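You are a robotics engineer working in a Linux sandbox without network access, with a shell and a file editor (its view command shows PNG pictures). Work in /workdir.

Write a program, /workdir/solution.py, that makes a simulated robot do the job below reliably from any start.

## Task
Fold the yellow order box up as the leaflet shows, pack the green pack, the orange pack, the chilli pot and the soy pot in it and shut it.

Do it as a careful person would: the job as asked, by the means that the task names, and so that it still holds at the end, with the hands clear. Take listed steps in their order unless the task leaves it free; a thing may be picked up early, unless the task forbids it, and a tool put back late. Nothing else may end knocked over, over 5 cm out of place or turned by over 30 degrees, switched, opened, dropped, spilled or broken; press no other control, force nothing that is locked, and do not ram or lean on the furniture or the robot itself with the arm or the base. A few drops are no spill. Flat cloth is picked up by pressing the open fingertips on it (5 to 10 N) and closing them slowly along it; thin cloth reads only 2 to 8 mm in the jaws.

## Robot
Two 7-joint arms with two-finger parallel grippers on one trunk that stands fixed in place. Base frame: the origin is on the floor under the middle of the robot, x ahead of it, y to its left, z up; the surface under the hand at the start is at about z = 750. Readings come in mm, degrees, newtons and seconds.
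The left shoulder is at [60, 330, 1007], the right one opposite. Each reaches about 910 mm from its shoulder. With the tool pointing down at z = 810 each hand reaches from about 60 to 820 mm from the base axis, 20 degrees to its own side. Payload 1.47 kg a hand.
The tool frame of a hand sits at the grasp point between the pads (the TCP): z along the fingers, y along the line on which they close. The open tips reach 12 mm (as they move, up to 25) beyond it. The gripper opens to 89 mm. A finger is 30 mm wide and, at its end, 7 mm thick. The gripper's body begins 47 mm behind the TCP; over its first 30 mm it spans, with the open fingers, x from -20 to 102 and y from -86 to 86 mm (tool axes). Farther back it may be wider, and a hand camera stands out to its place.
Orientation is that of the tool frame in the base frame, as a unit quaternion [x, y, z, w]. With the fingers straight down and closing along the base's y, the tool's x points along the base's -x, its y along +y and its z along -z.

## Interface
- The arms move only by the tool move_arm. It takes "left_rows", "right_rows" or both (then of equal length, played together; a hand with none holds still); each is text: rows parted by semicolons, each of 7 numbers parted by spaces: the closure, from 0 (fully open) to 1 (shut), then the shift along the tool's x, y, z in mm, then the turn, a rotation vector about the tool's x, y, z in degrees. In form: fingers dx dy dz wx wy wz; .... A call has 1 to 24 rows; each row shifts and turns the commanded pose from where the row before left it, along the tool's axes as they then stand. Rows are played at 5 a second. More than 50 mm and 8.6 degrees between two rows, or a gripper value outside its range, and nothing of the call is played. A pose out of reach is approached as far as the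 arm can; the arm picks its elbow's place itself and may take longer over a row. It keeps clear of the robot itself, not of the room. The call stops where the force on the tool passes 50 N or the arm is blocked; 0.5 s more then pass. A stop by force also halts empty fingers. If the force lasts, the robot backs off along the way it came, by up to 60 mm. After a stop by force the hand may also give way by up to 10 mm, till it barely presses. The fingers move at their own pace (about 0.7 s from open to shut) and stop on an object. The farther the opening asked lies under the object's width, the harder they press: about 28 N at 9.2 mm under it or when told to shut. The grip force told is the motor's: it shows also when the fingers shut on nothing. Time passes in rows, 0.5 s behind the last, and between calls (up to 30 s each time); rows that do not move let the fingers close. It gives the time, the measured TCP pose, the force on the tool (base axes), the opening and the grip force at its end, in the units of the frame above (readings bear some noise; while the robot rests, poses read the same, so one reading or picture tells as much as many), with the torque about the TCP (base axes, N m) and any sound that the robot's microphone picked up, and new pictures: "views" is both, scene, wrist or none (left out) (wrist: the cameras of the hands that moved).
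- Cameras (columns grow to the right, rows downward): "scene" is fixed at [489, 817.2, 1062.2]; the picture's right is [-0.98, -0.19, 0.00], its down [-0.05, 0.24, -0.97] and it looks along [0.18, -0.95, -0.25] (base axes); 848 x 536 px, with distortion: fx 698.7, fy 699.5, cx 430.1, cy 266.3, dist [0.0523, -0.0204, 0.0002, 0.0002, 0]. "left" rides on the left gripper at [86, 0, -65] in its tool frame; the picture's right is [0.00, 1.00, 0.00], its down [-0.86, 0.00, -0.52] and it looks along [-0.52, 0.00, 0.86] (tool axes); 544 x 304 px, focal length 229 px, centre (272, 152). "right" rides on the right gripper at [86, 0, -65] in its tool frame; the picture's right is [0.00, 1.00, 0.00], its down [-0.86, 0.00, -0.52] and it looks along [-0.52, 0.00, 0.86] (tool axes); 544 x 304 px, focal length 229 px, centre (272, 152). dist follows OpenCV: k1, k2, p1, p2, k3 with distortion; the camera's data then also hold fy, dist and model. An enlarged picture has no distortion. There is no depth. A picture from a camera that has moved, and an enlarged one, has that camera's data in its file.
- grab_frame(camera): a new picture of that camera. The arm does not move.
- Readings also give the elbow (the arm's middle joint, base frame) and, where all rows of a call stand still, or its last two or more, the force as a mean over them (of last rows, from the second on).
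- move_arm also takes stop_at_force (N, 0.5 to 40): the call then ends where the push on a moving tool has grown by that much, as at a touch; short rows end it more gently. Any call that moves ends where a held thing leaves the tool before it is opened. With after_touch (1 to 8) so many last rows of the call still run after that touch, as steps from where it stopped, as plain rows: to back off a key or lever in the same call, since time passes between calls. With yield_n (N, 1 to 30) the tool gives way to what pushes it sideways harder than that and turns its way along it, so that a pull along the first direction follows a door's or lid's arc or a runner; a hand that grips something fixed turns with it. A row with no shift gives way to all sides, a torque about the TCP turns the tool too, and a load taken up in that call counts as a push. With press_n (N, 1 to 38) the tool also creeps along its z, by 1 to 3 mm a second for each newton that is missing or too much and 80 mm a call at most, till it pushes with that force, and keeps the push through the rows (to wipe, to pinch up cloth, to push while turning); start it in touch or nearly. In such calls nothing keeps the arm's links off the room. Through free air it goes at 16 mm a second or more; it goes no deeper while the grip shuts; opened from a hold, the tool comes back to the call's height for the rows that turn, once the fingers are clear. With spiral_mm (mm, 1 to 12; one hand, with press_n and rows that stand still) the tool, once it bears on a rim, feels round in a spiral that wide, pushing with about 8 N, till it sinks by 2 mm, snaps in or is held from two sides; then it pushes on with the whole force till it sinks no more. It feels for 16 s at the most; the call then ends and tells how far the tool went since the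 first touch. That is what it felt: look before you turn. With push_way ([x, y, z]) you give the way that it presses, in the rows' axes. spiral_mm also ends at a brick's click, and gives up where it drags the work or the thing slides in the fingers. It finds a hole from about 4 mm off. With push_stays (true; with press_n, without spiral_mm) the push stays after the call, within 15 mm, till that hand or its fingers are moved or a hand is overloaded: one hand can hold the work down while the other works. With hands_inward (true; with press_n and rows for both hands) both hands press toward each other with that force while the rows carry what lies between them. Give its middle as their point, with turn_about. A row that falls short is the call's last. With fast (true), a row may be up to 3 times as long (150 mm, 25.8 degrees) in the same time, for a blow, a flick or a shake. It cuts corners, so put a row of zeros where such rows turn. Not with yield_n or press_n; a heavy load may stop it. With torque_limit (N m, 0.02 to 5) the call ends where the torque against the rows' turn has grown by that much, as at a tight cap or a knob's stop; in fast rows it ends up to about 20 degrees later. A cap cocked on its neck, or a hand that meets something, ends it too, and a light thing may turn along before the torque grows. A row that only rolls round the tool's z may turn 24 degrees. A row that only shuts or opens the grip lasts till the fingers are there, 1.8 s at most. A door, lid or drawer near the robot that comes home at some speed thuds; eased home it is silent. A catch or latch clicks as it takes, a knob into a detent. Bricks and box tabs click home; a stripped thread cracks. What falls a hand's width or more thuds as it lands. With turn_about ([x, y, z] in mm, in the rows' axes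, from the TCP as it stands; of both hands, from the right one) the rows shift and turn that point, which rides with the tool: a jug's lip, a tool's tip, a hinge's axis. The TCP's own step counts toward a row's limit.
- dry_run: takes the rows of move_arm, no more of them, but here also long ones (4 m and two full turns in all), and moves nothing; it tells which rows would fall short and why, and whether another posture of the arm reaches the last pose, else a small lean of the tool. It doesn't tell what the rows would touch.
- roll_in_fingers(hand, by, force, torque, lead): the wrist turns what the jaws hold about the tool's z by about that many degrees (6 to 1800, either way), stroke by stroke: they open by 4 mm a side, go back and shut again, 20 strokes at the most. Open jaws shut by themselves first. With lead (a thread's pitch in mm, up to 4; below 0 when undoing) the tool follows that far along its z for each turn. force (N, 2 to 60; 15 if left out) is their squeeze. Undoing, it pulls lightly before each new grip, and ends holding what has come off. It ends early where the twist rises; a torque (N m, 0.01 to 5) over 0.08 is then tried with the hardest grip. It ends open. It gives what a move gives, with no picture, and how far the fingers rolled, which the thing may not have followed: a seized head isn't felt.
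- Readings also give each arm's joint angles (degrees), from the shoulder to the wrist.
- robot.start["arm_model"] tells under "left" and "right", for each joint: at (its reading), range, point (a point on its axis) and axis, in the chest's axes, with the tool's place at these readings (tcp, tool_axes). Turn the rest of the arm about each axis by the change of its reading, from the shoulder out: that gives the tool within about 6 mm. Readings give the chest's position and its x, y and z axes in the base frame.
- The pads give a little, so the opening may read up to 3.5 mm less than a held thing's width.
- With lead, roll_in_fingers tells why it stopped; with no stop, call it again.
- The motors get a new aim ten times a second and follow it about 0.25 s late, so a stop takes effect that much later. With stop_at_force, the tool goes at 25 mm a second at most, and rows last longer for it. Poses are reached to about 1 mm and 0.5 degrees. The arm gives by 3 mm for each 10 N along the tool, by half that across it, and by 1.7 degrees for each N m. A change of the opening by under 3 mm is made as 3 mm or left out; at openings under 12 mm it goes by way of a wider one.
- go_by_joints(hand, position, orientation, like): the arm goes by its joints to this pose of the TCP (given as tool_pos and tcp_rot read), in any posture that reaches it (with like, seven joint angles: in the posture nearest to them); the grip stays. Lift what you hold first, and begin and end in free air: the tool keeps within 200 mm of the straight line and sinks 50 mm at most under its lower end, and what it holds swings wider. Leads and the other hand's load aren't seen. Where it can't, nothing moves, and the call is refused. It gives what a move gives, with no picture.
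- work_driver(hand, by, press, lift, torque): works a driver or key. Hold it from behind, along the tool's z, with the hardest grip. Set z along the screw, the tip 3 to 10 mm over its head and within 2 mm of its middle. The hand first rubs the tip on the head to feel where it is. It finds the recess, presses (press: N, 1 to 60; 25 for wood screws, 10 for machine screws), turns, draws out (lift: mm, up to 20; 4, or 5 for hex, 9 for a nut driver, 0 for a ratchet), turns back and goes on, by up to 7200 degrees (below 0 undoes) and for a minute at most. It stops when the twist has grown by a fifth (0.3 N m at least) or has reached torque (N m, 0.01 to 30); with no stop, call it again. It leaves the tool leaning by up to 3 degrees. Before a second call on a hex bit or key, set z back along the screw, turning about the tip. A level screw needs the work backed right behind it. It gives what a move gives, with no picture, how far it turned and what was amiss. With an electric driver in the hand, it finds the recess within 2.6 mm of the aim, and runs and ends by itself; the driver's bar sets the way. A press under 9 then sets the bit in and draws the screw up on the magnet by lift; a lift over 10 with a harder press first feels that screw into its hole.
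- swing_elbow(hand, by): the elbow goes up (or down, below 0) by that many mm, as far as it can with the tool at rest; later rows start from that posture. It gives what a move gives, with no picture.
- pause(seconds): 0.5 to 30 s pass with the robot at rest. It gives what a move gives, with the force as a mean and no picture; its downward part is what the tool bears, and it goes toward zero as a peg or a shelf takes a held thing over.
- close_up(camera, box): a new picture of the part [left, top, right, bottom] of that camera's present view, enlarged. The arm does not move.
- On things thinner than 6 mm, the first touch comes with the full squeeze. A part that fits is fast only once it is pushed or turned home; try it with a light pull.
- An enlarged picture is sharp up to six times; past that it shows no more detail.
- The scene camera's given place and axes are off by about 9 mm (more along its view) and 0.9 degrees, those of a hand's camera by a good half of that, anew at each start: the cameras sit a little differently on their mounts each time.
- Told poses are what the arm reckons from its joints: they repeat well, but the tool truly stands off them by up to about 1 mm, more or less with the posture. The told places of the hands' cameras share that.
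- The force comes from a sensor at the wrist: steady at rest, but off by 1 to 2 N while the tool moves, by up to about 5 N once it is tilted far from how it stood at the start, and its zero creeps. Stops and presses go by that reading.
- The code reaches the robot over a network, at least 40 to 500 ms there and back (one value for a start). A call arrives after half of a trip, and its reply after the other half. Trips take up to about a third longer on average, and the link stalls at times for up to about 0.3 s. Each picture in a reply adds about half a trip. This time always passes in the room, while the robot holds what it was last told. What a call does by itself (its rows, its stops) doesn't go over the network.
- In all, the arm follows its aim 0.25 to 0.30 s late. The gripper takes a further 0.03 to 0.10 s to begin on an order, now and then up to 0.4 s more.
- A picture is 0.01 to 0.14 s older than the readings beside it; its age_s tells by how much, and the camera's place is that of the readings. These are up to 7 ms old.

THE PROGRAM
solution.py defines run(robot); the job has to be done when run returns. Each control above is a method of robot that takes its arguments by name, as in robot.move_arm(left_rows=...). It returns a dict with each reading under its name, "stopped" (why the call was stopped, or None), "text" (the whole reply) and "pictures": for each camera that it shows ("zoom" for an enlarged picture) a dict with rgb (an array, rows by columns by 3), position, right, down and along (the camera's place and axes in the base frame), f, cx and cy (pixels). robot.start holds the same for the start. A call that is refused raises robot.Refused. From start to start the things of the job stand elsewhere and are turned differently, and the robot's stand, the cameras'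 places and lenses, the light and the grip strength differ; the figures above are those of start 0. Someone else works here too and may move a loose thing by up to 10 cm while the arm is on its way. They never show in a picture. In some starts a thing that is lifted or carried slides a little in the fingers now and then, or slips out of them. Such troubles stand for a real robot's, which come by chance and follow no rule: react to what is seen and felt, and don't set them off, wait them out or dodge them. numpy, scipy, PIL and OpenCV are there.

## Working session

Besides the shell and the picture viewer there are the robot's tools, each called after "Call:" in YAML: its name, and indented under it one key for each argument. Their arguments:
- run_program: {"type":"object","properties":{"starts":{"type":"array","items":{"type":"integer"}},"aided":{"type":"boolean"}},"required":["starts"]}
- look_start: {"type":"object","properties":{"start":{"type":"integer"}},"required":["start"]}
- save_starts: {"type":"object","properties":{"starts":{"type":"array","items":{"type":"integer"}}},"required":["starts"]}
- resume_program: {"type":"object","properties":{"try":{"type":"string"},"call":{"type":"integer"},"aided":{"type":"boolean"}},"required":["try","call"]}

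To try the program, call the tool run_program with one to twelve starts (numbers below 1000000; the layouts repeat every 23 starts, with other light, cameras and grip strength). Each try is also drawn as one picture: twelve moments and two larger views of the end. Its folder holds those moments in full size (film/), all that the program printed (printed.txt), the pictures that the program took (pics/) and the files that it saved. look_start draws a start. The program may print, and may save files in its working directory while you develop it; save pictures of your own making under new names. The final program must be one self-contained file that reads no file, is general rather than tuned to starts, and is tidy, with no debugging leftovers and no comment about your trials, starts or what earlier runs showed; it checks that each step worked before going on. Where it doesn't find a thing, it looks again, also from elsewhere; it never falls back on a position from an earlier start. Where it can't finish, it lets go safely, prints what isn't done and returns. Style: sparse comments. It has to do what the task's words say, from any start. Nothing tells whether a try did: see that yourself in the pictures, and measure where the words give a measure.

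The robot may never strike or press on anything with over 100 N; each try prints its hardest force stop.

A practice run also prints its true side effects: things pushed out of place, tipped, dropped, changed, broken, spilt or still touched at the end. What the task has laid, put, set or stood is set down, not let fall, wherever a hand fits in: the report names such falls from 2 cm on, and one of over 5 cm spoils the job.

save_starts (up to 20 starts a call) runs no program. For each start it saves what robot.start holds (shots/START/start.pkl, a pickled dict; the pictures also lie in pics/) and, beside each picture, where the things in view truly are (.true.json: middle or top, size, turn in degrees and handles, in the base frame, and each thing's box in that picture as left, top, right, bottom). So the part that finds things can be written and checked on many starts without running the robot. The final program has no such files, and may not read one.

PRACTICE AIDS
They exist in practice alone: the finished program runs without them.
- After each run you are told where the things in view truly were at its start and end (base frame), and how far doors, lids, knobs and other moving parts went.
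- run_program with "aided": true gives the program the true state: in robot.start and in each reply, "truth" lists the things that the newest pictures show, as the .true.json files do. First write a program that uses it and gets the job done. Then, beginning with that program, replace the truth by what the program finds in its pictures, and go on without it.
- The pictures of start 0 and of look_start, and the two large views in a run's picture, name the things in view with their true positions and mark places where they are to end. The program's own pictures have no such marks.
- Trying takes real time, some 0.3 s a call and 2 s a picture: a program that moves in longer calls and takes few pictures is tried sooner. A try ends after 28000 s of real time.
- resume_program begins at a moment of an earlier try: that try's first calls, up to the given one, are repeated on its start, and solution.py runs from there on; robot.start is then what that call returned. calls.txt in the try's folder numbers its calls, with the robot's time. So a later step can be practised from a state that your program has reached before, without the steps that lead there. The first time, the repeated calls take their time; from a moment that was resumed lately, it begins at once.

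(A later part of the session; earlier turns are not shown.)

```bash
cd /workdir && ls && wc -l dev/*.py
```

```text
dev
from
lg
log.txt
mk
pics
runs
shots
solution.py
start0
tmp
   76 dev/base.py
  100 dev/dbg.py
   19 dev/e1.py
   17 dev/e2.py
   20 dev/e3.py
   34 dev/e4.py
    8 dev/e5.py
   29 dev/e6.py
   16 dev/e7.py
   26 dev/e8.py
    6 dev/e9.py
   22 dev/grip_ortho.py
   49 dev/job.py
   27 dev/kin.py
  255 dev/lib.py
  484 dev/ops.py
  128 dev/ops2.py
   10 dev/ortho.py
  133 dev/sim.py
    1 dev/state.py
   10 dev/t1.py
   16 dev/t2.py
   12 dev/t3.py
   10 dev/t4.py
   30 dev/t5.py
   13 dev/t6.py
   21 dev/t7.py
 1572 total
```

```bash
cd /workdir && cat dev/lib.py
```

```text
import re

import numpy as np
import cv2
from scipy.optimize import least_squares
from scipy.spatial.transform import Rotation as Rot

LEFT, RIGHT = -1, 1
NAME = {LEFT: 'left', RIGHT: 'right'}
FULL = 88.8
STAND_FRONT = 180


class Failed(Exception):
    pass


def turn(v):
    return Rot.from_rotvec(v, degrees=True).as_matrix()


def turn_of(R):
    return Rot.from_matrix(R).as_rotvec(degrees=True)


def sind(a):
    return np.sin(np.radians(a))


def cosd(a):
    return np.cos(np.radians(a))


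def wrap(a):
    return (a + 180) % 360 - 180


# ---------------------------------------------------------------- the blank
# Box frame: origin on the table under the middle of the floor, x to the right, y toward the lid.

CARD = 2.0
HALF_X, HALF_Y, WALL = 98.3, 58.4, 57.0


def blank_panels():
    """name: (parent, point on the crease, axis of the crease, outline as it lies flat)"""
    def both(half):
        return half + [(-x, y) for x, y in reversed(half)]
    corner = [(62 + 24 * cosd(a), 258.5 + 24 * sind(a)) for a in (0, 22.5, 45, 67.5, 90)]
    panels = {
        'floor': (None, (0, 0), (1, 0), both([(98.3, -58.4), (98.3, 58.4)])),
        'front': ('floor', (0, -58.4), (-1, 0), both([(96.8, -115.4), (96.8, -58.4)])),
        'back': ('floor', (0, 58.4), (1, 0), both([(96.0, 58.4), (96.0, 115.2)])),
        'lid': ('back', (0, 115.2), (1, 0), both([(90.5, 115.2), (90.5, 230.3)])),
        'tuck': ('lid', (0, 230.3), (1, 0), both([(86, 230.3)] + corner)),
    }
    ear = [(96, 60.6), (147, 60.6), (151.3, 64.5), (151.3, 98.5), (126, 112), (96, 114)]
    wing = [(90, 117.5), (97, 118.7), (105, 122), (114, 129), (126, 145), (139.3, 167.5), (139.3, 208.5), (90, 226)]
    for s in (LEFT, RIGHT):
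        for name, parent, x, shape in (
                ('front ear', 'front', 96, [(x, -y) for x, y in reversed(ear)]),
                ('back ear', 'back', 96, ear),
                ('wing', 'lid', 90, wing),
                ('outer', 'floor', 98.3, [(98.3, -60), (155.3, -60), (155.3, 60), (98.3, 60)]),
                ('top', ('outer', s), 155.3, [(155.3, -57), (160, -57), (160, 57), (155.3, 57)]),
                ('inner', ('top', s), 160, [(160, -56.5), (217, -53.5), (217, 53.5), (160, 56.5)])):
            outline = [(s * u, y) for u, y in shape]
            panels[name, s] = (parent, (s * x, 0), (0, -s), outline[::s])
    return panels


PANELS = blank_panels()
RIM = np.array([(*np.add(a, np.subtract(b, a) * t), 0) for *_, outline in PANELS.values()
                for a, b in zip(outline, outline[1:] + outline[:1]) for t in np.arange(8) / 8])

# name: (side, width, colour)
ITEMS = {'green pack': (LEFT, 50, (55, 130, 50)), 'orange pack': (RIGHT, 50, (215, 105, 25)),
         'chilli pot': (LEFT, 40, (170, 35, 28)), 'soy pot': (RIGHT, 40, (35, 25, 20))}
ITEM_TOP = 29


# ---------------------------------------------------------------- the arms

def reach(gap):
    """How far the fingertips stand beyond the TCP at this opening."""
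    return np.sqrt(55 ** 2 - (gap / 2 - 8) ** 2) - 29.7


class Pose:
    """Opening, point midway between the fingertips, and tool axes."""

    def __init__(self, gap, tip, R):
        self.gap, self.tip, self.R = gap, np.array(tip, float), R

    @property
    def tcp(self):
        return self.tip - self.R[:, 2] * reach(self.gap)

    def moved(self, by=(0, 0, 0), gap=None):
        return Pose(self.gap if gap is None else gap, self.tip + by, self.R)

    def toward(self, other, t):
        return Pose(self.gap + t * (other.gap - self.gap), self.tip + t * (other.tip - self.tip),
                    self.R @ turn(t * turn_of(self.R.T @ other.R)))


class Place:
    """A frame lying on the table; yaw is that of its x axis."""

    def __init__(self, x, y, z, yaw):
        self.origin, self.yaw, self.R = np.array([x, y, z], float), yaw, turn([0, 0, yaw])

    def toward(self, other, t):
        return Place(*self.origin + t * (other.origin - self.origin), self.yaw + t * wrap(other.yaw - self.yaw))

    def world(self, p):
        return np.asarray(p, float) @ self.R.T + self.origin

    def local(self, p):
        return (np.asarray(p, float) - self.origin) @ self.R

    def pose(self, s, u, y, z, gap=0, cam=0, out=0, back=0, at=(0, 0)):
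        """Hand pose for side s, with u = s * x. The camera points cam degrees outward from +y; the hand leans
        outward and toward +y. The point placed is `at`: (toward the camera, outward at cam = 0) from the tips' middle."""
        x = np.array([s * sind(cam), cosd(cam), 0])
        down = np.array([0, 0, -1.0])
        R = self.R @ turn([-back, s * out, 0]) @ np.column_stack([x, np.cross(down, x), down])
        return Pose(gap, self.world([s * u, y, z]) - R @ [at[0], s * at[1], 0], R)


FORWARD = np.diag([1.0, -1.0, -1.0])


def lean_and_heading(R):
    """Splits tool axes into a lean from the vertical (rotation vector) and the camera's heading."""
    axis = np.cross([0, 0, -1], R[:, 2])
    size = np.linalg.norm(axis)
    lean = axis / max(size, 1e-9) * np.degrees(np.arctan2(size, -R[2, 2]))
    x = turn(-lean) @ R[:, 0]
    return lean, np.degrees(np.arctan2(x[1], x[0]))


def bearing(s, pose):
    """Heading from the shoulder to the wrist."""
    x, y, _ = pose.tcp - 247 * pose.R[:, 2]
    return np.degrees(np.arctan2(y + 330 * s, x - 60))


def arm_frames(s, q):
    """Frames of the seven joints and of the TCP at joint readings q."""
    a = np.radians(q) * [s, 1, s, 1, s, 1, s]
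    a[3] = np.pi - a[3]
    T = np.eye(4)
    T[:3, 3] = 60, -330 * s, 740
    frames = []
    for t, ca, sa, r, d in zip(a, (1, 0, 0, 0, 0, 0, 0), (0, -1, 1, 1, 1, 1, -1), (0, 0, 0, 52.5, 77.5, 0, 76),
                               (267, 0, 293, 0, 342.5, 0, 97)):
        c, n = np.cos(t), np.sin(t)
        T = T @ np.array([[c, -n, 0, r], [n * ca, c * ca, -sa, -sa * d], [n * sa, c * sa, ca, ca * d], [0, 0, 0, 1]])
        frames.append(T)
    tool = T.copy()
    tool[:3, 3] += 150 * T[:3, 2]
    return frames + [tool]


class Arms:
    def __init__(self, robot):
        self.robot, self.now, self.clicks = robot, dict(robot.start), 0
        self.aim = {s: self.measured(s) for s in NAME}

    def read(self, s, what):
        return np.array(self.now[NAME[s] + '_' + what], float)

    def measured(self, s, gap=None):
        gap = min(float(self.read(s, 'opening')), FULL) if gap is None else gap
        R = Rot.from_quat(self.read(s, 'tcp_rot')).as_matrix()
        return Pose(gap, self.read(s, 'tool_pos') + R[:, 2] * reach(gap), R)

    def rows(self, s, poses):
        last, rows = self.aim[s], []
        for p in poses:
            row = [np.clip(1 - p.gap / FULL, 0, 1), *last.R.T @ (p.tcp - last.tcp), *turn_of(last.R.T @ p.R)]
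            rows.append(' '.join('%.4f' % v for v in row))
            last = p
        return '; '.join(rows)

    def sample(self, s, keys, step):
        """Row poses along straight legs through the key poses."""
        last, poses = self.aim[s], []
        for key in keys:
            spin = np.linalg.norm(turn_of(last.R.T @ key.R)) / 8.3
            n = max(np.linalg.norm(key.tcp - last.tcp) / step, spin, abs(key.gap - last.gap) / max(step, 10))
            n = max(1, int(np.ceil(n - 1e-6)))
            poses += [last.toward(key, k / n) for k in range(1, n + 1)]
            last = key
        return poses

    def swing(self, s, a, b):
        """Key poses from a to b. The hand comes upright on the way, which keeps the wrist clear of its
        stretched posture, and rolls the way round that its last joint allows."""
        (lean_a, head_a), (lean_b, head_b) = lean_and_heading(a.R), lean_and_heading(b.R)
        q = self.read(s, 'joint angles')
        near = bearing(s, a) - s * (q[6] + q[4] * cosd(q[5] / 2))
        head_a = near + wrap(head_a - near)
        head_b = bearing(s, b) + wrap(head_b - bearing(s, b))
        direct = np.linalg.norm(lean_b - lean_a) < 25 and abs(head_b - head_a) < 45
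        keys = []
        for t in np.arange(1, 10) / 9:
            lean = lean_a + t * (lean_b - lean_a) if direct else max(0, 1 - 3 * t) * lean_a + max(0, 3 * t - 2) * lean_b
            head = head_a + (head_b - head_a) * np.clip(1.8 * t - 0.4, 0, 1)
            keys.append(Pose(a.gap + t * (b.gap - a.gap), a.tip + t * (b.tip - a.tip), turn(lean) @ turn([0, 0, head]) @ FORWARD))
        return keys

    def sync(self, s):
        """In free air the aim is set to the measured pose, so that errors do not add up."""
        off = np.linalg.norm(self.measured(s).tcp - self.aim[s].tcp)
        self.aim[s] = self.measured(s, self.aim[s].gap)
        if off > 15:
            raise Failed('the %s arm fell short by %d mm' % (NAME[s], off))

    def straighten(self, s):
        """Brings the elbow back over the line from shoulder to wrist."""
        q, pose = self.read(s, 'joint angles'), self.aim[s]
        if abs(q[2]) < 10:
            return
        ahead = bearing(s, pose)
        like = [s * ahead, q[1], 0, q[3], 0, q[5], s * wrap(ahead - lean_and_heading(pose.R)[1])]
        self.now.update(self.robot.go_by_joints(hand=NAME[s], position=pose.tcp.tolist(), like=[float(v) for v in like],
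                                                orientation=Rot.from_matrix(pose.R).as_quat().tolist()))
        self.sync(s)

    def move(self, ways, step=40, carrying=False, **options):
        """Takes each hand in `ways` through its key poses; returns why it stopped early, or None."""
        plans = {s: self.sample(s, keys if isinstance(keys, list) else [keys], step) for s, keys in ways.items()}
        n = max(map(len, plans.values()))
        plans = {s: p + p[-1:] * (n - len(p)) for s, p in plans.items()}
        while any(plans.values()):
            part = {s: p[:24] for s, p in plans.items()}
            reply = self.robot.move_arm(**{NAME[s] + '_rows': self.rows(s, p) for s, p in part.items()}, **options)
            self.now.update(reply)
            self.clicks += str(reply.get('heard')).count('click')
            stop = reply['stopped']
            if not stop:
                self.aim.update({s: p[-1] for s, p in part.items()})
                plans = {s: p[24:] for s, p in plans.items()}
                continue
            row = re.search(r'row (\d+)', stop)
            row = min(int(row.group(1)) if row else 24, min(map(len, part.values()))) - 1
            idle = {s: [p] for s, p in self.aim.items() if s not in part}
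            self.aim = {s: self.measured(s, part[s][row].gap if s in part else p.gap) for s, p in self.aim.items()}
            # Card that comes away from a pushing finger is also reported as a lost load.
            if carrying or 'left the tool' not in stop:
                return stop
            return self.move({**idle, **{s: p[row:] for s, p in plans.items()}}, max(step, 45), **options)
        return None
```

```bash
cd /workdir && cat dev/ops.py
```

```text
# ---------------------------------------------------------------- the job

def arc(a0, a1, step=8):
    return np.linspace(a0, a1, int(np.ceil(abs(a1 - a0) / step)) + 1)


class Hands:
    """Moves that all steps share."""

    def __init__(self, robot):
        self.robot, self.arms = robot, Arms(robot)
        self.box, self.angles, self.items, self.parked = None, {}, {}, {}

    def P(self, *a, **k):
        return self.box.pose(*a, **k)

    def about(self, pose, point, by):
        """The pose turned about a point of the box, by a rotation vector in the box's axes."""
        R, point = turn(self.box.R @ by), self.box.world(point)
        return Pose(pose.gap, point + R @ (pose.tip - point), R @ pose.R)

    def shifted(self, s, by, gap=None):
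        return self.arms.aim[s].moved(self.box.R @ np.multiply(by, [s, 1, 1]), gap)

    def go(self, s, keys, step=40):
        stop = self.arms.move({s: keys}, step)
        if stop:
            raise Failed('the %s hand was stopped: %s' % (NAME[s], stop))

    def route(self, s, goal, height):
        here = self.arms.aim[s]
        z = max(self.box.origin[2] + height, here.tip[2], goal.tip[2])
        up = here.moved([0, 0, z - here.tip[2]])
        return [up] + self.arms.swing(s, up, goal.moved([0, 0, z - goal.tip[2]])) + [goal] * 2

    def travel(self, s, goal, height=150):
        self.go(s, self.route(s, goal, height))
        self.arms.sync(s)

    def park(self, cam=75, u=200, y=20, gap=FULL):
        """Lifts both hands to where their cameras see the whole box."""
        x0, y0, z0 = self.box.origin
        stand = Place(np.clip(x0, 380, 540), np.clip(y0, -80, 80), z0, -90)
        goals = {s: stand.pose(s, u, y, 240, gap, cam) for s in NAME}
        ways = {s: self.route(s, p, 240) for s, p in goals.items() if not self.is_at(s, p)}
        stop = ways and self.arms.move(ways)
        if stop:
            raise Failed('the hands were stopped: ' + stop)
        for s in ways:
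            self.arms.sync(s)
            if abs(cam) < 90:
                self.arms.straighten(s)

    def is_at(self, s, pose):
        here = self.arms.aim[s]
        return (np.linalg.norm(here.tip - pose.tip) < 25 and np.linalg.norm(turn_of(here.R.T @ pose.R)) < 5
                and abs(here.gap - pose.gap) < 1)

    def feel(self, s, by):
        """Creeps along `by`; returns where the fingertips touched, or None."""
        start, rest = self.arms.aim[s], self.arms.read(s, 'force')
        if not self.arms.move({s: start.moved(by)}, 2, carrying=True, stop_at_force=5):
            return None
        way = np.divide(by, np.linalg.norm(by))
        self.mark('felt %s %s' % (self.arms.aim[s].tip.round(1), (self.arms.read(s, 'force') - rest).round(1)))
        touch = self.arms.aim[s].tip
        self.go(s, self.arms.aim[s].moved(-8 * way), 8)
        return touch

    def hold(self, s, u, y, gap=60, cam=0, out=0, sink=5, height=150):
        at = (13.5 * np.sign(out * cam), 0)
        self.travel(s, self.P(s, u, y, 14, gap, cam, out, at=at), height)
        self.go(s, self.P(s, u, y, CARD - sink, gap, cam, out, at=at), 4)

    def let_go(self, s, by=20):
        self.go(s, self.arms.aim[s].moved([0, 0, by]), 8)

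    def touching(self, s, point, face, off=0, near=0, **stance):
        """Pose with the shut fingertips against a panel, given a point in it and its normal. With `near`, the
        jaws stand that far open and the finger nearer the robot touches."""
        pose = self.P(s, *point, near, **stance)
        n = self.box.R @ np.multiply(face, [s, 1, 1])
        if near:
            pose = pose.moved(pose.R[:, 1] * np.sign(pose.R[:, 1] @ self.box.R[:, 1]) * (near / 2 + 3.25))
        return pose.moved(n * (np.abs(n @ pose.R) @ [14.5, 3.25 if near else 6.5, 0] + CARD / 2 + off))


class Setup(Hands):
    """Brings the blank to the table's edge, where a finger can get under its front wall."""

    def feel_table(self):
        self.travel(RIGHT, self.P(RIGHT, 0, 0, 22, 0, self.box.yaw + 70))
        touch = self.feel(RIGHT, [0, 0, -45])
        if touch is None:
            raise Failed('the table was not felt')
        self.box = Place(*self.box.origin[:2], touch[2] - CARD, self.box.yaw)

    def feel_edge_at(self, x, y):
        z = self.box.origin[2]
        self.travel(LEFT, Pose(0, [x, y, z + 12], FORWARD), 60)
        if self.feel(LEFT, [0, 0, -21]) is not None:
            raise Failed('no gap was found in front of the table')
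        touch = self.feel(LEFT, [self.box.origin[0] - x, 0, 0])
        if touch is None:
            raise Failed("the table's edge was not felt")
        return touch[0] + 15.5

    def feel_edge(self):
        """Returns a frame on the table's front edge, with y pointing into the table."""
        rim = self.box.world(RIM)
        def free(x):
            return [y for y in range(-125, 151, 25) if rim[np.abs(rim[:, 1] - y) < 30, 0].min(initial=np.inf) > x]
        y1 = free(STAND_FRONT + 75)[-1]
        x1 = self.feel_edge_at(STAND_FRONT + 30, y1)
        y2 = min(free(x1 + 5) + [y1], key=lambda y: -abs(y - y1))
        slant = 0
        if abs(y2 - y1) >= 100:
            slant = np.degrees(np.arctan2(x1 - self.feel_edge_at(max(x1 - 40, STAND_FRONT + 30), y2), y1 - y2))
        return Place(x1, y1, self.box.origin[2], -90 - slant)

    def choose_place(self, edge):
        middle = np.mean([item.origin[1] for item in self.items.values()])
        u = edge.local([edge.origin[0], np.clip(middle, -20, 60), 0])[0]
        return Place(*edge.world([u, 85, 0]), edge.yaw)

    def drag_way(self, goal):
        """The blank goes most of the way before it turns, which keeps its lid off the things round it."""
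        shift = self.box.toward(goal, 1).origin - self.box.origin + goal.R @ [0, 20, 0]
        if abs(wrap(goal.yaw - self.box.yaw)) < 12:
            return [self.box.toward(goal, t) for t in np.linspace(0, 1, 9)]
        a, b = Place(*self.box.origin + shift, self.box.yaw), Place(*self.box.origin + shift, goal.yaw)
        return [self.box.toward(a, t) for t in np.linspace(0, 1, 9)] + [a.toward(b, t) for t in np.linspace(0, 1, 13)[1:]] + [goal]

    def clear_way(self, goal):
        swept = np.vstack([place.world(RIM) for place in self.drag_way(goal)[2:]])[:, :2]
        for name, (s, width, _) in ITEMS.items():
            radius = 48 if width > 45 else 20
            def clear(p):
                return s * goal.local(p)[0] > 240 + radius * 0.8 and np.linalg.norm(swept - p[:2], axis=1).min() > radius + 6
            here = self.items[name].origin
            out = next(d for d in range(0, 400, 10) if clear(here + goal.R[:, 0] * s * d))
            if out:
                self.move_aside(name, here + goal.R[:, 0] * s * (out + 15))

    def drag(self, way):
        cam = (way[0].yaw + wrap(way[-1].yaw - way[0].yaw) / 2) + 70
        self.hold(RIGHT, 0, 10, 76, cam, sink=3)
        self.go(RIGHT, [place.pose(RIGHT, 0, 10, CARD - 3, 76, cam) for place in way[1:]], 12)
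        self.let_go(RIGHT)

    def align(self, goal):
        for _ in range(6):
            u, y, _ = goal.local(self.box.origin)
            if abs(u) < 15 and abs(y) < 4 and abs(wrap(self.box.yaw - goal.yaw)) < 2:
                return
            self.drag(self.drag_way(goal))
            self.survey('flat')
        raise Failed("the blank did not come to the table's edge")


class Tray(Setup):
    """Steps 2 to 5 of the leaflet."""

    def scoop_front(self):
        """Puts the left hand's lower finger under the front wall's edge."""
        def finger(y, z, gap=60):
            return self.P(LEFT, 60, y, z, gap, -90, back=-40, at=(0, -gap / 2))
        self.travel(LEFT, finger(-135, 18), 120)
        self.go(LEFT, finger(-100, -24), 12)
        return finger

    def start_back_crease(self):
        """Bends the back wall's crease a little, so that a finger fits under the lid."""
        self.hold(RIGHT, 40, 88)
        finger = self.scoop_front()
        def carry(a, off=0):
            return finger(HALF_Y - (174 + off) * cosd(a) + 22 * sind(40), (174 + off) * sind(a) - 22 * cosd(40))
        self.go(LEFT, [carry(a) for a in arc(0, 62, 3)], 12)
        self.mark('lifted')
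        self.go(LEFT, [carry(48, 5), carry(36, 15), carry(28, 50)], 15)
        self.go(LEFT, self.shifted(LEFT, [60, 0, 40]))
        self.let_go(RIGHT, 60)
        self.travel(RIGHT, self.P(RIGHT, 30, 32, 50, 60), 60)
        self.go(RIGHT, [self.P(RIGHT, 30, 32, 26, 60), self.P(RIGHT, 30, 25, CARD - 1, 60)], 6)
        self.let_go(RIGHT)

    def raise_front(self):
        self.hold(RIGHT, 60, 25)
        finger = self.scoop_front()
        keys = [finger(-HALF_Y - 57 * cosd(a) + 20 * sind(40), 57 * sind(a) - 20 * cosd(40)) for a in arc(0, 48)]
        keys += [finger(-HALF_Y - 41 * cosd(a) - 2 * sind(a), 1 + 41 * sind(a) - 2 * cosd(a), 40) for a in arc(60, 141)]
        self.go(LEFT, keys + keys[-1:], 8)
        self.mark('front pushed')
        self.go(LEFT, [finger(-58, 48, 40), finger(-95, 75, 40)], 10)
        self.let_go(RIGHT)

    def raise_back(self):
        self.hold(RIGHT, 190, 0, cam=90, out=22, height=100)
        def finger(a, u=66, r=202):
            return self.P(LEFT, u, HALF_Y + r * cosd(a) + 17 * sind(a), r * sind(a) - 17 * cosd(a), 0, 0, out=65)
        def presser(a, r, u, out, back):
            return self.touching(LEFT, [u, HALF_Y + r * cosd(a), 1 + r * sind(a)], [0, sind(a), -cosd(a)], out=out, back=back)
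        self.travel(LEFT, finger(17, 180), 130)
        self.go(LEFT, finger(17), 25)
        self.mark('under lid')
        keys = [finger(a) for a in arc(17, 100, 5)]
        keys += [presser(105 + 25 * t, 190 - 142 * t, 66 - 26 * t, 65 - 50 * t, 25 * t) for t in np.linspace(0, 1, 9)]
        self.go(LEFT, keys, 20)
        for a, sink in ((140, 0), (160, 9), (164, 16), (165, 18), (166, 20), (167, 22), (167, 24)):
            self.go(LEFT, presser(a, 48, 40, 15, 25).moved([0, 0, -sink]), 4)
            if np.linalg.norm(self.arms.read(LEFT, 'force')) > 35:
                break
        self.mark('back pressed %d' % sink)
        keys = [presser(a, 48, 40, 15, 25) for a in arc(a, 130)]
        self.go(LEFT, keys + [presser(a, 50, 40, 15 + (130 - a) * 0.7, 25) for a in arc(120, 72)], 10)
        self.go(LEFT, self.shifted(LEFT, [90, 40, 60]))
        self.let_go(RIGHT, 60)

    def bracing(self, s, u=55, y=-17, z=CARD - 5):
        return self.P(s, u, y, z, 60, 90, 15, at=(13.5, 0))

    def brace(self, s):
        """Presses the floor down, with the hand's side keeping the lid from tipping forward."""
        self.travel(s, self.bracing(s, 190, -45, 85), 85)
        self.go(s, [self.bracing(s, 55, -45, 85), self.bracing(s, 55, -28, 50), self.bracing(s, z=12)], 25)
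        self.go(s, self.bracing(s), 4)

    def unbrace(self, s):
        self.go(s, self.bracing(s, z=12), 5)
        self.go(s, [self.bracing(s, 55, -26, 50), self.bracing(s, 55, -45, 90), self.bracing(s, 190, -45, 90)], 25)

    def slide_back(self, by):
        self.brace(RIGHT)
        self.go(RIGHT, self.shifted(RIGHT, [0, by, 0]), 8)
        self.box = Place(*self.box.world([0, by, 0]), self.box.yaw)
        self.unbrace(RIGHT)

    def fold_ear(self, s, e, wall, to=156, first=0):
        """e is -1 for the front ear and 1 for the back ear."""
        up, inward = np.array([0, e * cosd(wall), sind(wall)]), np.array([0, -e * sind(wall), cosd(wall)])
        def finger(a, off=0):
            along, face = [cosd(a), 0, 0] + sind(a) * inward, [sind(a), 0, 0] - cosd(a) * inward
            back = np.interp(a, [10, 90], [15, -22] if e > 0 else [-22, 0])
            h = np.interp(a, [30, 100], [19 if e > 0 else 24, 24])
            cam = np.interp(a, [60, 130], [120, 70]) if e > 0 else 65
            return self.touching(s, [96, e * HALF_Y, 1] + h * up + 38 * along, face, off, cam=cam, out=40, back=back)
        start = finger(first, 14)
        self.travel(s, start.moved(self.box.R @ [s * 70, 0, 45]), 75)
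        self.go(s, [start] + [finger(a) for a in arc(first, to, 12)], 14)
        self.mark('ear pushed')
        self.go(s, self.shifted(s, [75, -e * 15, 45]), 25)

    def fold_ears(self, s):
        self.brace(-s)
        self.fold_ear(s, 1, 87, first=-48)
        self.fold_ear(s, -1, 55)
        self.unbrace(-s)

    def square_back(self, s):
        def finger(u, y):
            return self.touching(s, [u, y, 90], [0, 1, 0], out=45, back=20)
        self.travel(s, finger(185, 92), 90)
        self.go(s, [finger(70, 92), finger(70, 75)], 30)
        self.go(s, [finger(70, HALF_Y - 8), finger(70, 85)], 8)
        self.go(s, finger(200, 85))

    def grip_front(self, s, wall=57):
        def hand(h, gap):
            pose = self.P(s, 45, -HALF_Y, 1 + h, gap, 90, out=38)
            return self.about(pose, [0, -HALF_Y, 1], [90 - wall, 0, 0])
        self.travel(s, hand(85, 36), 110)
        self.go(s, [hand(24, 36), hand(24, 0), hand(24, 0)], 15)

    def pusher(self, s, u, z, gap, out, y=10, back=-42):
        """Pose that puts the lowest corner of the finger nearer the box's middle at (u, y, z)."""
        return self.P(s, u, y, z, gap, 0, out, back, at=(-14, -gap / 2 - 3))

    def roll_wall(self, s, lifted, upright=None):
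        def lifter(a):
            t = (a - 30) / 60
            return self.pusher(s, HALF_X + 92 * cosd(a) + 12 * sind(a), 92 * sind(a) - 12 * cosd(a), 56 * t, 45 - 45 * t, -30, 0)
        self.travel(s, self.pusher(s, 240, 35, 0, 45, -30, 0), 110)
        lower = [self.arms.aim[-s]]
        self.go(-s, lifted, 12)
        self.go(s, self.pusher(s, 190, 33, 0, 45, -30, 0), 15)
        self.mark('under')
        self.arms.move({s: [self.arms.aim[s].toward(lifter(30), t) for t in np.linspace(0.125, 1, 8)], -s: lower}, 10)
        self.go(s, [lifter(a) for a in arc(30, 90)] + [self.pusher(s, HALF_X + 10, 94, 56, 0, -20, -24)], 14)
        self.mark('up')
        if upright:
            self.go(-s, upright, 8)
        keys = [self.pusher(s, 96 - 40 * sind(a) + 7 * cosd(a), 57 + 40 * cosd(a) + 3 * sind(a), 56, 0, -20, -24) for a in arc(10, 90, 10)]
        self.go(s, keys, 6)
        self.go(s, [self.pusher(s, u, z, gap, 0, -20, -24) for u, z, gap in ((54, 42, 52), (60, 26, 40), (76, 20, 21))], 5)
        self.mark('150')
        def cage(z, gap=7, u=97.5, y=25, back=-42):
            return self.P(s, u, y, z, gap, back=back)
        self.go(s, [cage(27, 22, 89, -7, -24), cage(30, 22, 89), cage(24, 22, 89)], 6)
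        self.arms.clicks = 0
        self.go(s, [cage(23, 12, 94), cage(23), cage(23), cage(16)], 4)
        for z in range(13, 2, -2):
            self.go(s, cage(z), 2)
            if self.arms.read(s, 'force')[2] > 16 or self.arms.clicks:
                break
        self.mark('pressed %d' % z)
        for k in range(5):
            if self.arms.clicks:
                break
            self.go(s, [cage(z - k // 2, gap) for gap in (13, 13, 0, 0, 0, 0, 13, 13)], 14)
        self.go(s, [cage(z, 24), cage(28, 24, 96), cage(28, 24, 96, -7, -24)], 6)
        self.mark('latched %d after %d' % (self.arms.clicks, k))
        if not self.arms.clicks:
            raise Failed('no click')
        return cage(28, 0, 96, -7, -24)

    def let_wall_go(self, s):
        free = self.arms.aim[s].moved(gap=26)
        self.go(s, [free, free, free.moved([0, 0, 60]), free.moved(self.box.R @ [s * 90, -40, 90])], 20)

    def roll_walls(self):
        self.grip_front(RIGHT)
        self.square_back(LEFT)
        self.mark('gripped')
        grip = self.arms.aim[RIGHT]
        pinch = self.roll_wall(LEFT, self.about(grip, [217, 0, 0], [0, 9, 0]).moved([0, 0, 22]),
                               [self.about(grip, [0, -HALF_Y, 1], [-33, 0, 0])])
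        self.go(LEFT, [pinch] * 3)
        free = self.arms.aim[RIGHT].moved(gap=30)
        self.go(RIGHT, [free, free, free.moved(-free.R[:, 2] * 70)], 20)
        self.roll_wall(RIGHT, self.arms.aim[LEFT].moved([0, 0, 66]))
        for s in (RIGHT, LEFT):
            self.let_wall_go(s)


class Packing(Tray):
    def take(self, name, lean, heading):
        """Grips the item after a look from close above; returns the hand's pose as a function of the item's place."""
        s, width, _ = ITEMS[name]
        low, grip = (15 if width > 45 else 19), width - 3
        def hand(place, z, gap=grip):
            return place.pose(1, 0, 0, low + z, gap, 0, back=lean)
        def stance():
            item = self.items[name]
            yaw = bearing(s, hand(item, 0)) - 90
            return Place(*item.origin, yaw + (wrap(2 * (item.yaw - yaw)) / 2 if width > 45 else s * heading))
        for _ in range(6):
            before = stance()
            self.travel(s, hand(before, 55, width + 28), 70)
            self.find_item(name)
            at = stance()
            if np.linalg.norm(at.origin - before.origin) > 20:
                continue
            self.go(s, [hand(at, 55, width + 28), hand(at, 22, width + 28)], 15)
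            if not self.arms.move({s: hand(at, 0, width + 28)}, 4, stop_at_force=6):
                self.go(s, [hand(at, 0, width + 8), hand(at, 0), hand(at, 0)], 10)
                self.mark('gripped %s %s' % (self.arms.read(s, 'opening'), self.arms.read(s, 'finger_force')))
                if self.holds(name):
                    return at, hand
            self.go(s, [self.arms.aim[s].moved(gap=width + 28)] * 2, 15)
        raise Failed('the %s could not be gripped' % name)

    def holds(self, name):
        s, width, _ = ITEMS[name]
        return -2 < self.arms.read(s, 'opening') - width < 4

    def move_aside(self, name, goal):
        s, width, _ = ITEMS[name]
        for _ in range(3):
            at, hand = self.take(name, 0, 0)
            there = Place(*goal, at.yaw)
            self.arms.move({s: [hand(at, 6), hand(there, 6), hand(there, 0)]}, 10, carrying=True)
            held = self.holds(name)
            self.items[name] = Place(*self.arms.aim[s].tip[:2], goal[2], at.yaw)
            self.go(s, [self.arms.aim[s].moved(gap=width + 20)] * 3 + [self.shifted(s, [0, 0, 55], width + 20)], 15)
            if held:
                return
        raise Failed('the %s could not be moved aside' % name)

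    def pack(self, name, x, y):
        """Takes the item from the table and sets it down at (x, y) in the box."""
        s, width, _ = ITEMS[name]
        at, hand = self.take(name, 16, 70)
        yaw = self.box.yaw + s * 180
        def over(x, y, z, yaw=yaw, gap=width - 3):
            return hand(Place(*self.box.world([x, y, 0]), yaw), z, gap)
        lane = s * 270
        keys = [hand(at, 38)] + [over(lane, -15, 38, a) for a in arc(at.yaw, yaw, 45)]
        keys += [over(s * 170, -15, 70), over(x, -15, 70), over(x, y, 66), over(x, y, 36)]
        stop = self.arms.move({s: keys}, 20, carrying=True)
        self.mark('carried %s' % self.holds(name))
        self.arms.sync(s)
        stop = self.arms.move({s: over(x, y, CARD)}, 4, carrying=True, stop_at_force=5)
        free = self.arms.aim[s].moved(gap=width + 4)
        self.go(s, [free] * 3 + [over(x, y, 70, gap=free.gap)], 12)
        self.go(s, [over(x, -15, 85, gap=free.gap), over(lane, -15, 95, gap=free.gap)])

    def over_middle(self, z, gap, y=4, at=(0, 0)):
        return self.P(RIGHT, 0, y, z, gap, 180, back=-16, at=at)

    def work_in_box(self, keys, step):
        self.travel(RIGHT, self.over_middle(100, keys[0].gap, -21), 100)
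        self.go(RIGHT, [self.over_middle(75, keys[0].gap), keys[0]], 12)
        self.go(RIGHT, keys[1:], step)
        gap = keys[-1].gap
        self.go(RIGHT, [self.over_middle(75, gap), self.over_middle(105, gap, -21)], 15)
        self.go(RIGHT, self.P(RIGHT, 270, -15, 110, gap, 180, back=-16))

    def spread(self):
        """Opens the jaws between the packs to make room for the pots."""
        self.work_in_box([self.over_middle(20, gap) for gap in (0, 15, 15, 22, 22, 28, 28, 34, 34, 34, 28)], 15)

    def gather(self):
        """Presses a fingertip on each pack and draws both against the pots, which leaves room for the lid's wings."""
        steps = [(36, 84), (30, 84)] + [(30, gap) for gap in (84, 80.5, 77, 73.5, 70, 66.5, 63, 63)] + [(36, 63)]
        self.work_in_box([self.over_middle(z, gap, at=(12.5, 0)) for z, gap in steps], 3)


class Closing(Packing):
    """Steps 6 and 7 of the leaflet."""

    def pinch_lid(self):
        """Takes the lid by its top and breaks its crease in; the light box would slide away from a stiff one."""
        def hand(z, gap):
            return self.P(RIGHT, 20, HALF_Y, z, gap, -90)
        self.travel(RIGHT, hand(245, 50), 245)
        self.go(RIGHT, [hand(160, 50), hand(160, 0), hand(160, 0)], 20)
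        bends = [*arc(0, 48, 4), *arc(48, -4, 4), 0]
        self.go(RIGHT, [self.about(hand(160, 0), [0, HALF_Y, WALL + 1], [a, 0, 0]) for a in bends], 10)

    def fold_wing(self, s):
        """The near finger takes the wing round its crease, then the jaws shut on wing and lid."""
        def finger(a, off=0):
            return self.touching(s, [90 + 35 * cosd(a), HALF_Y - 35 * sind(a), 122], [sind(a), cosd(a), 0], off, near=46,
                                 cam=90, out=57, back=np.interp(a, [30, 90], [20, 0]))
        def jaws(gap):
            return self.P(s, 60, HALF_Y - max(gap / 2 - 6.5, 0), 122, gap, 90, 57)
        self.travel(s, finger(0, 14).moved(self.box.R @ [s * 60, 0, 25]), 130)
        self.go(s, [finger(0, 14)] + [finger(a) for a in arc(0, 135, 12)], 12)
        self.go(s, [jaws(gap) for gap in (28, 13, 0, 0, 13, 13, 0, 0, 0)], 13)
        self.mark('wing pinched %s %s' % (self.arms.read(s, 'opening'), self.arms.read(s, 'finger_force')))

    def let_wing_go(self, s):
        def hand(u, gap):
            return self.P(s, u, HALF_Y + 7 - gap / 2, 122, gap, 90, 57)
        self.go(s, [hand(60, 14), hand(60, 72), hand(60, 72)], 12)
        self.go(s, [hand(125, 72), hand(190, 72).moved([0, 0, 30])], 25)

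    def fold_tuck(self):
        def finger(a, off=0):
            return self.touching(RIGHT, [25, HALF_Y - 38 * sind(a), 173 + 38 * cosd(a)], [0, cosd(a), sind(a)], off, out=20)
        self.travel(RIGHT, finger(0, 10), 240)
        self.go(RIGHT, [finger(a) for a in arc(0, 146, 12)], 10)
        self.go(RIGHT, [finger(a) for a in arc(130, 70, 15)] + [finger(70, 25)], 15)
        self.go(RIGHT, self.shifted(RIGHT, [170, 0, 0]))

    def fold_flaps(self):
        self.pinch_lid()
        self.fold_wing(LEFT)
        free = self.arms.aim[RIGHT].moved(gap=40)
        self.go(RIGHT, [free, free, free.moved([0, 0, 85])], 25)
        self.fold_tuck()
        self.fold_wing(RIGHT)
        for s in (RIGHT, LEFT):
            self.let_wing_go(s)

    def lower_lid(self):
        """The far finger pushes the lid down while the near one keeps the tuck flap upright."""
        def hand(a, r=78, gap=None):
            y, z = HALF_Y - r * sind(a) + cosd(a), WALL + 1 + r * cosd(a) + sind(a)
            gap = gap or (116 - r) * sind(a) + cosd(a) - 1
            return self.P(RIGHT, 10, y - gap / 2, z, gap, -90)
        self.travel(RIGHT, hand(-6, 100, 86), 215)
        self.go(RIGHT, [hand(a, 100 - a * 22 / 48, 86) for a in arc(0, 48, 6)] + [hand(59, 78, 86)] + [hand(60)] * 3, 8)
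        self.mark('tuck in')
        self.go(RIGHT, [hand(a) for a in arc(60, 72, 2)] + [hand(74, 78, 54), hand(89, 78, 56)], 4)
        self.mark('lid 89')
        self.go(RIGHT, self.shifted(RIGHT, [0, 0, 45]), 10)

    def press_lid(self):
        self.travel(RIGHT, self.P(RIGHT, 0, -42, 70, 0, -90), 100)
        self.arms.move({RIGHT: self.P(RIGHT, 0, -42, 52, 0, -90)}, 2, stop_at_force=6)
        self.go(RIGHT, self.shifted(RIGHT, [0, 0, 50]), 10)
```

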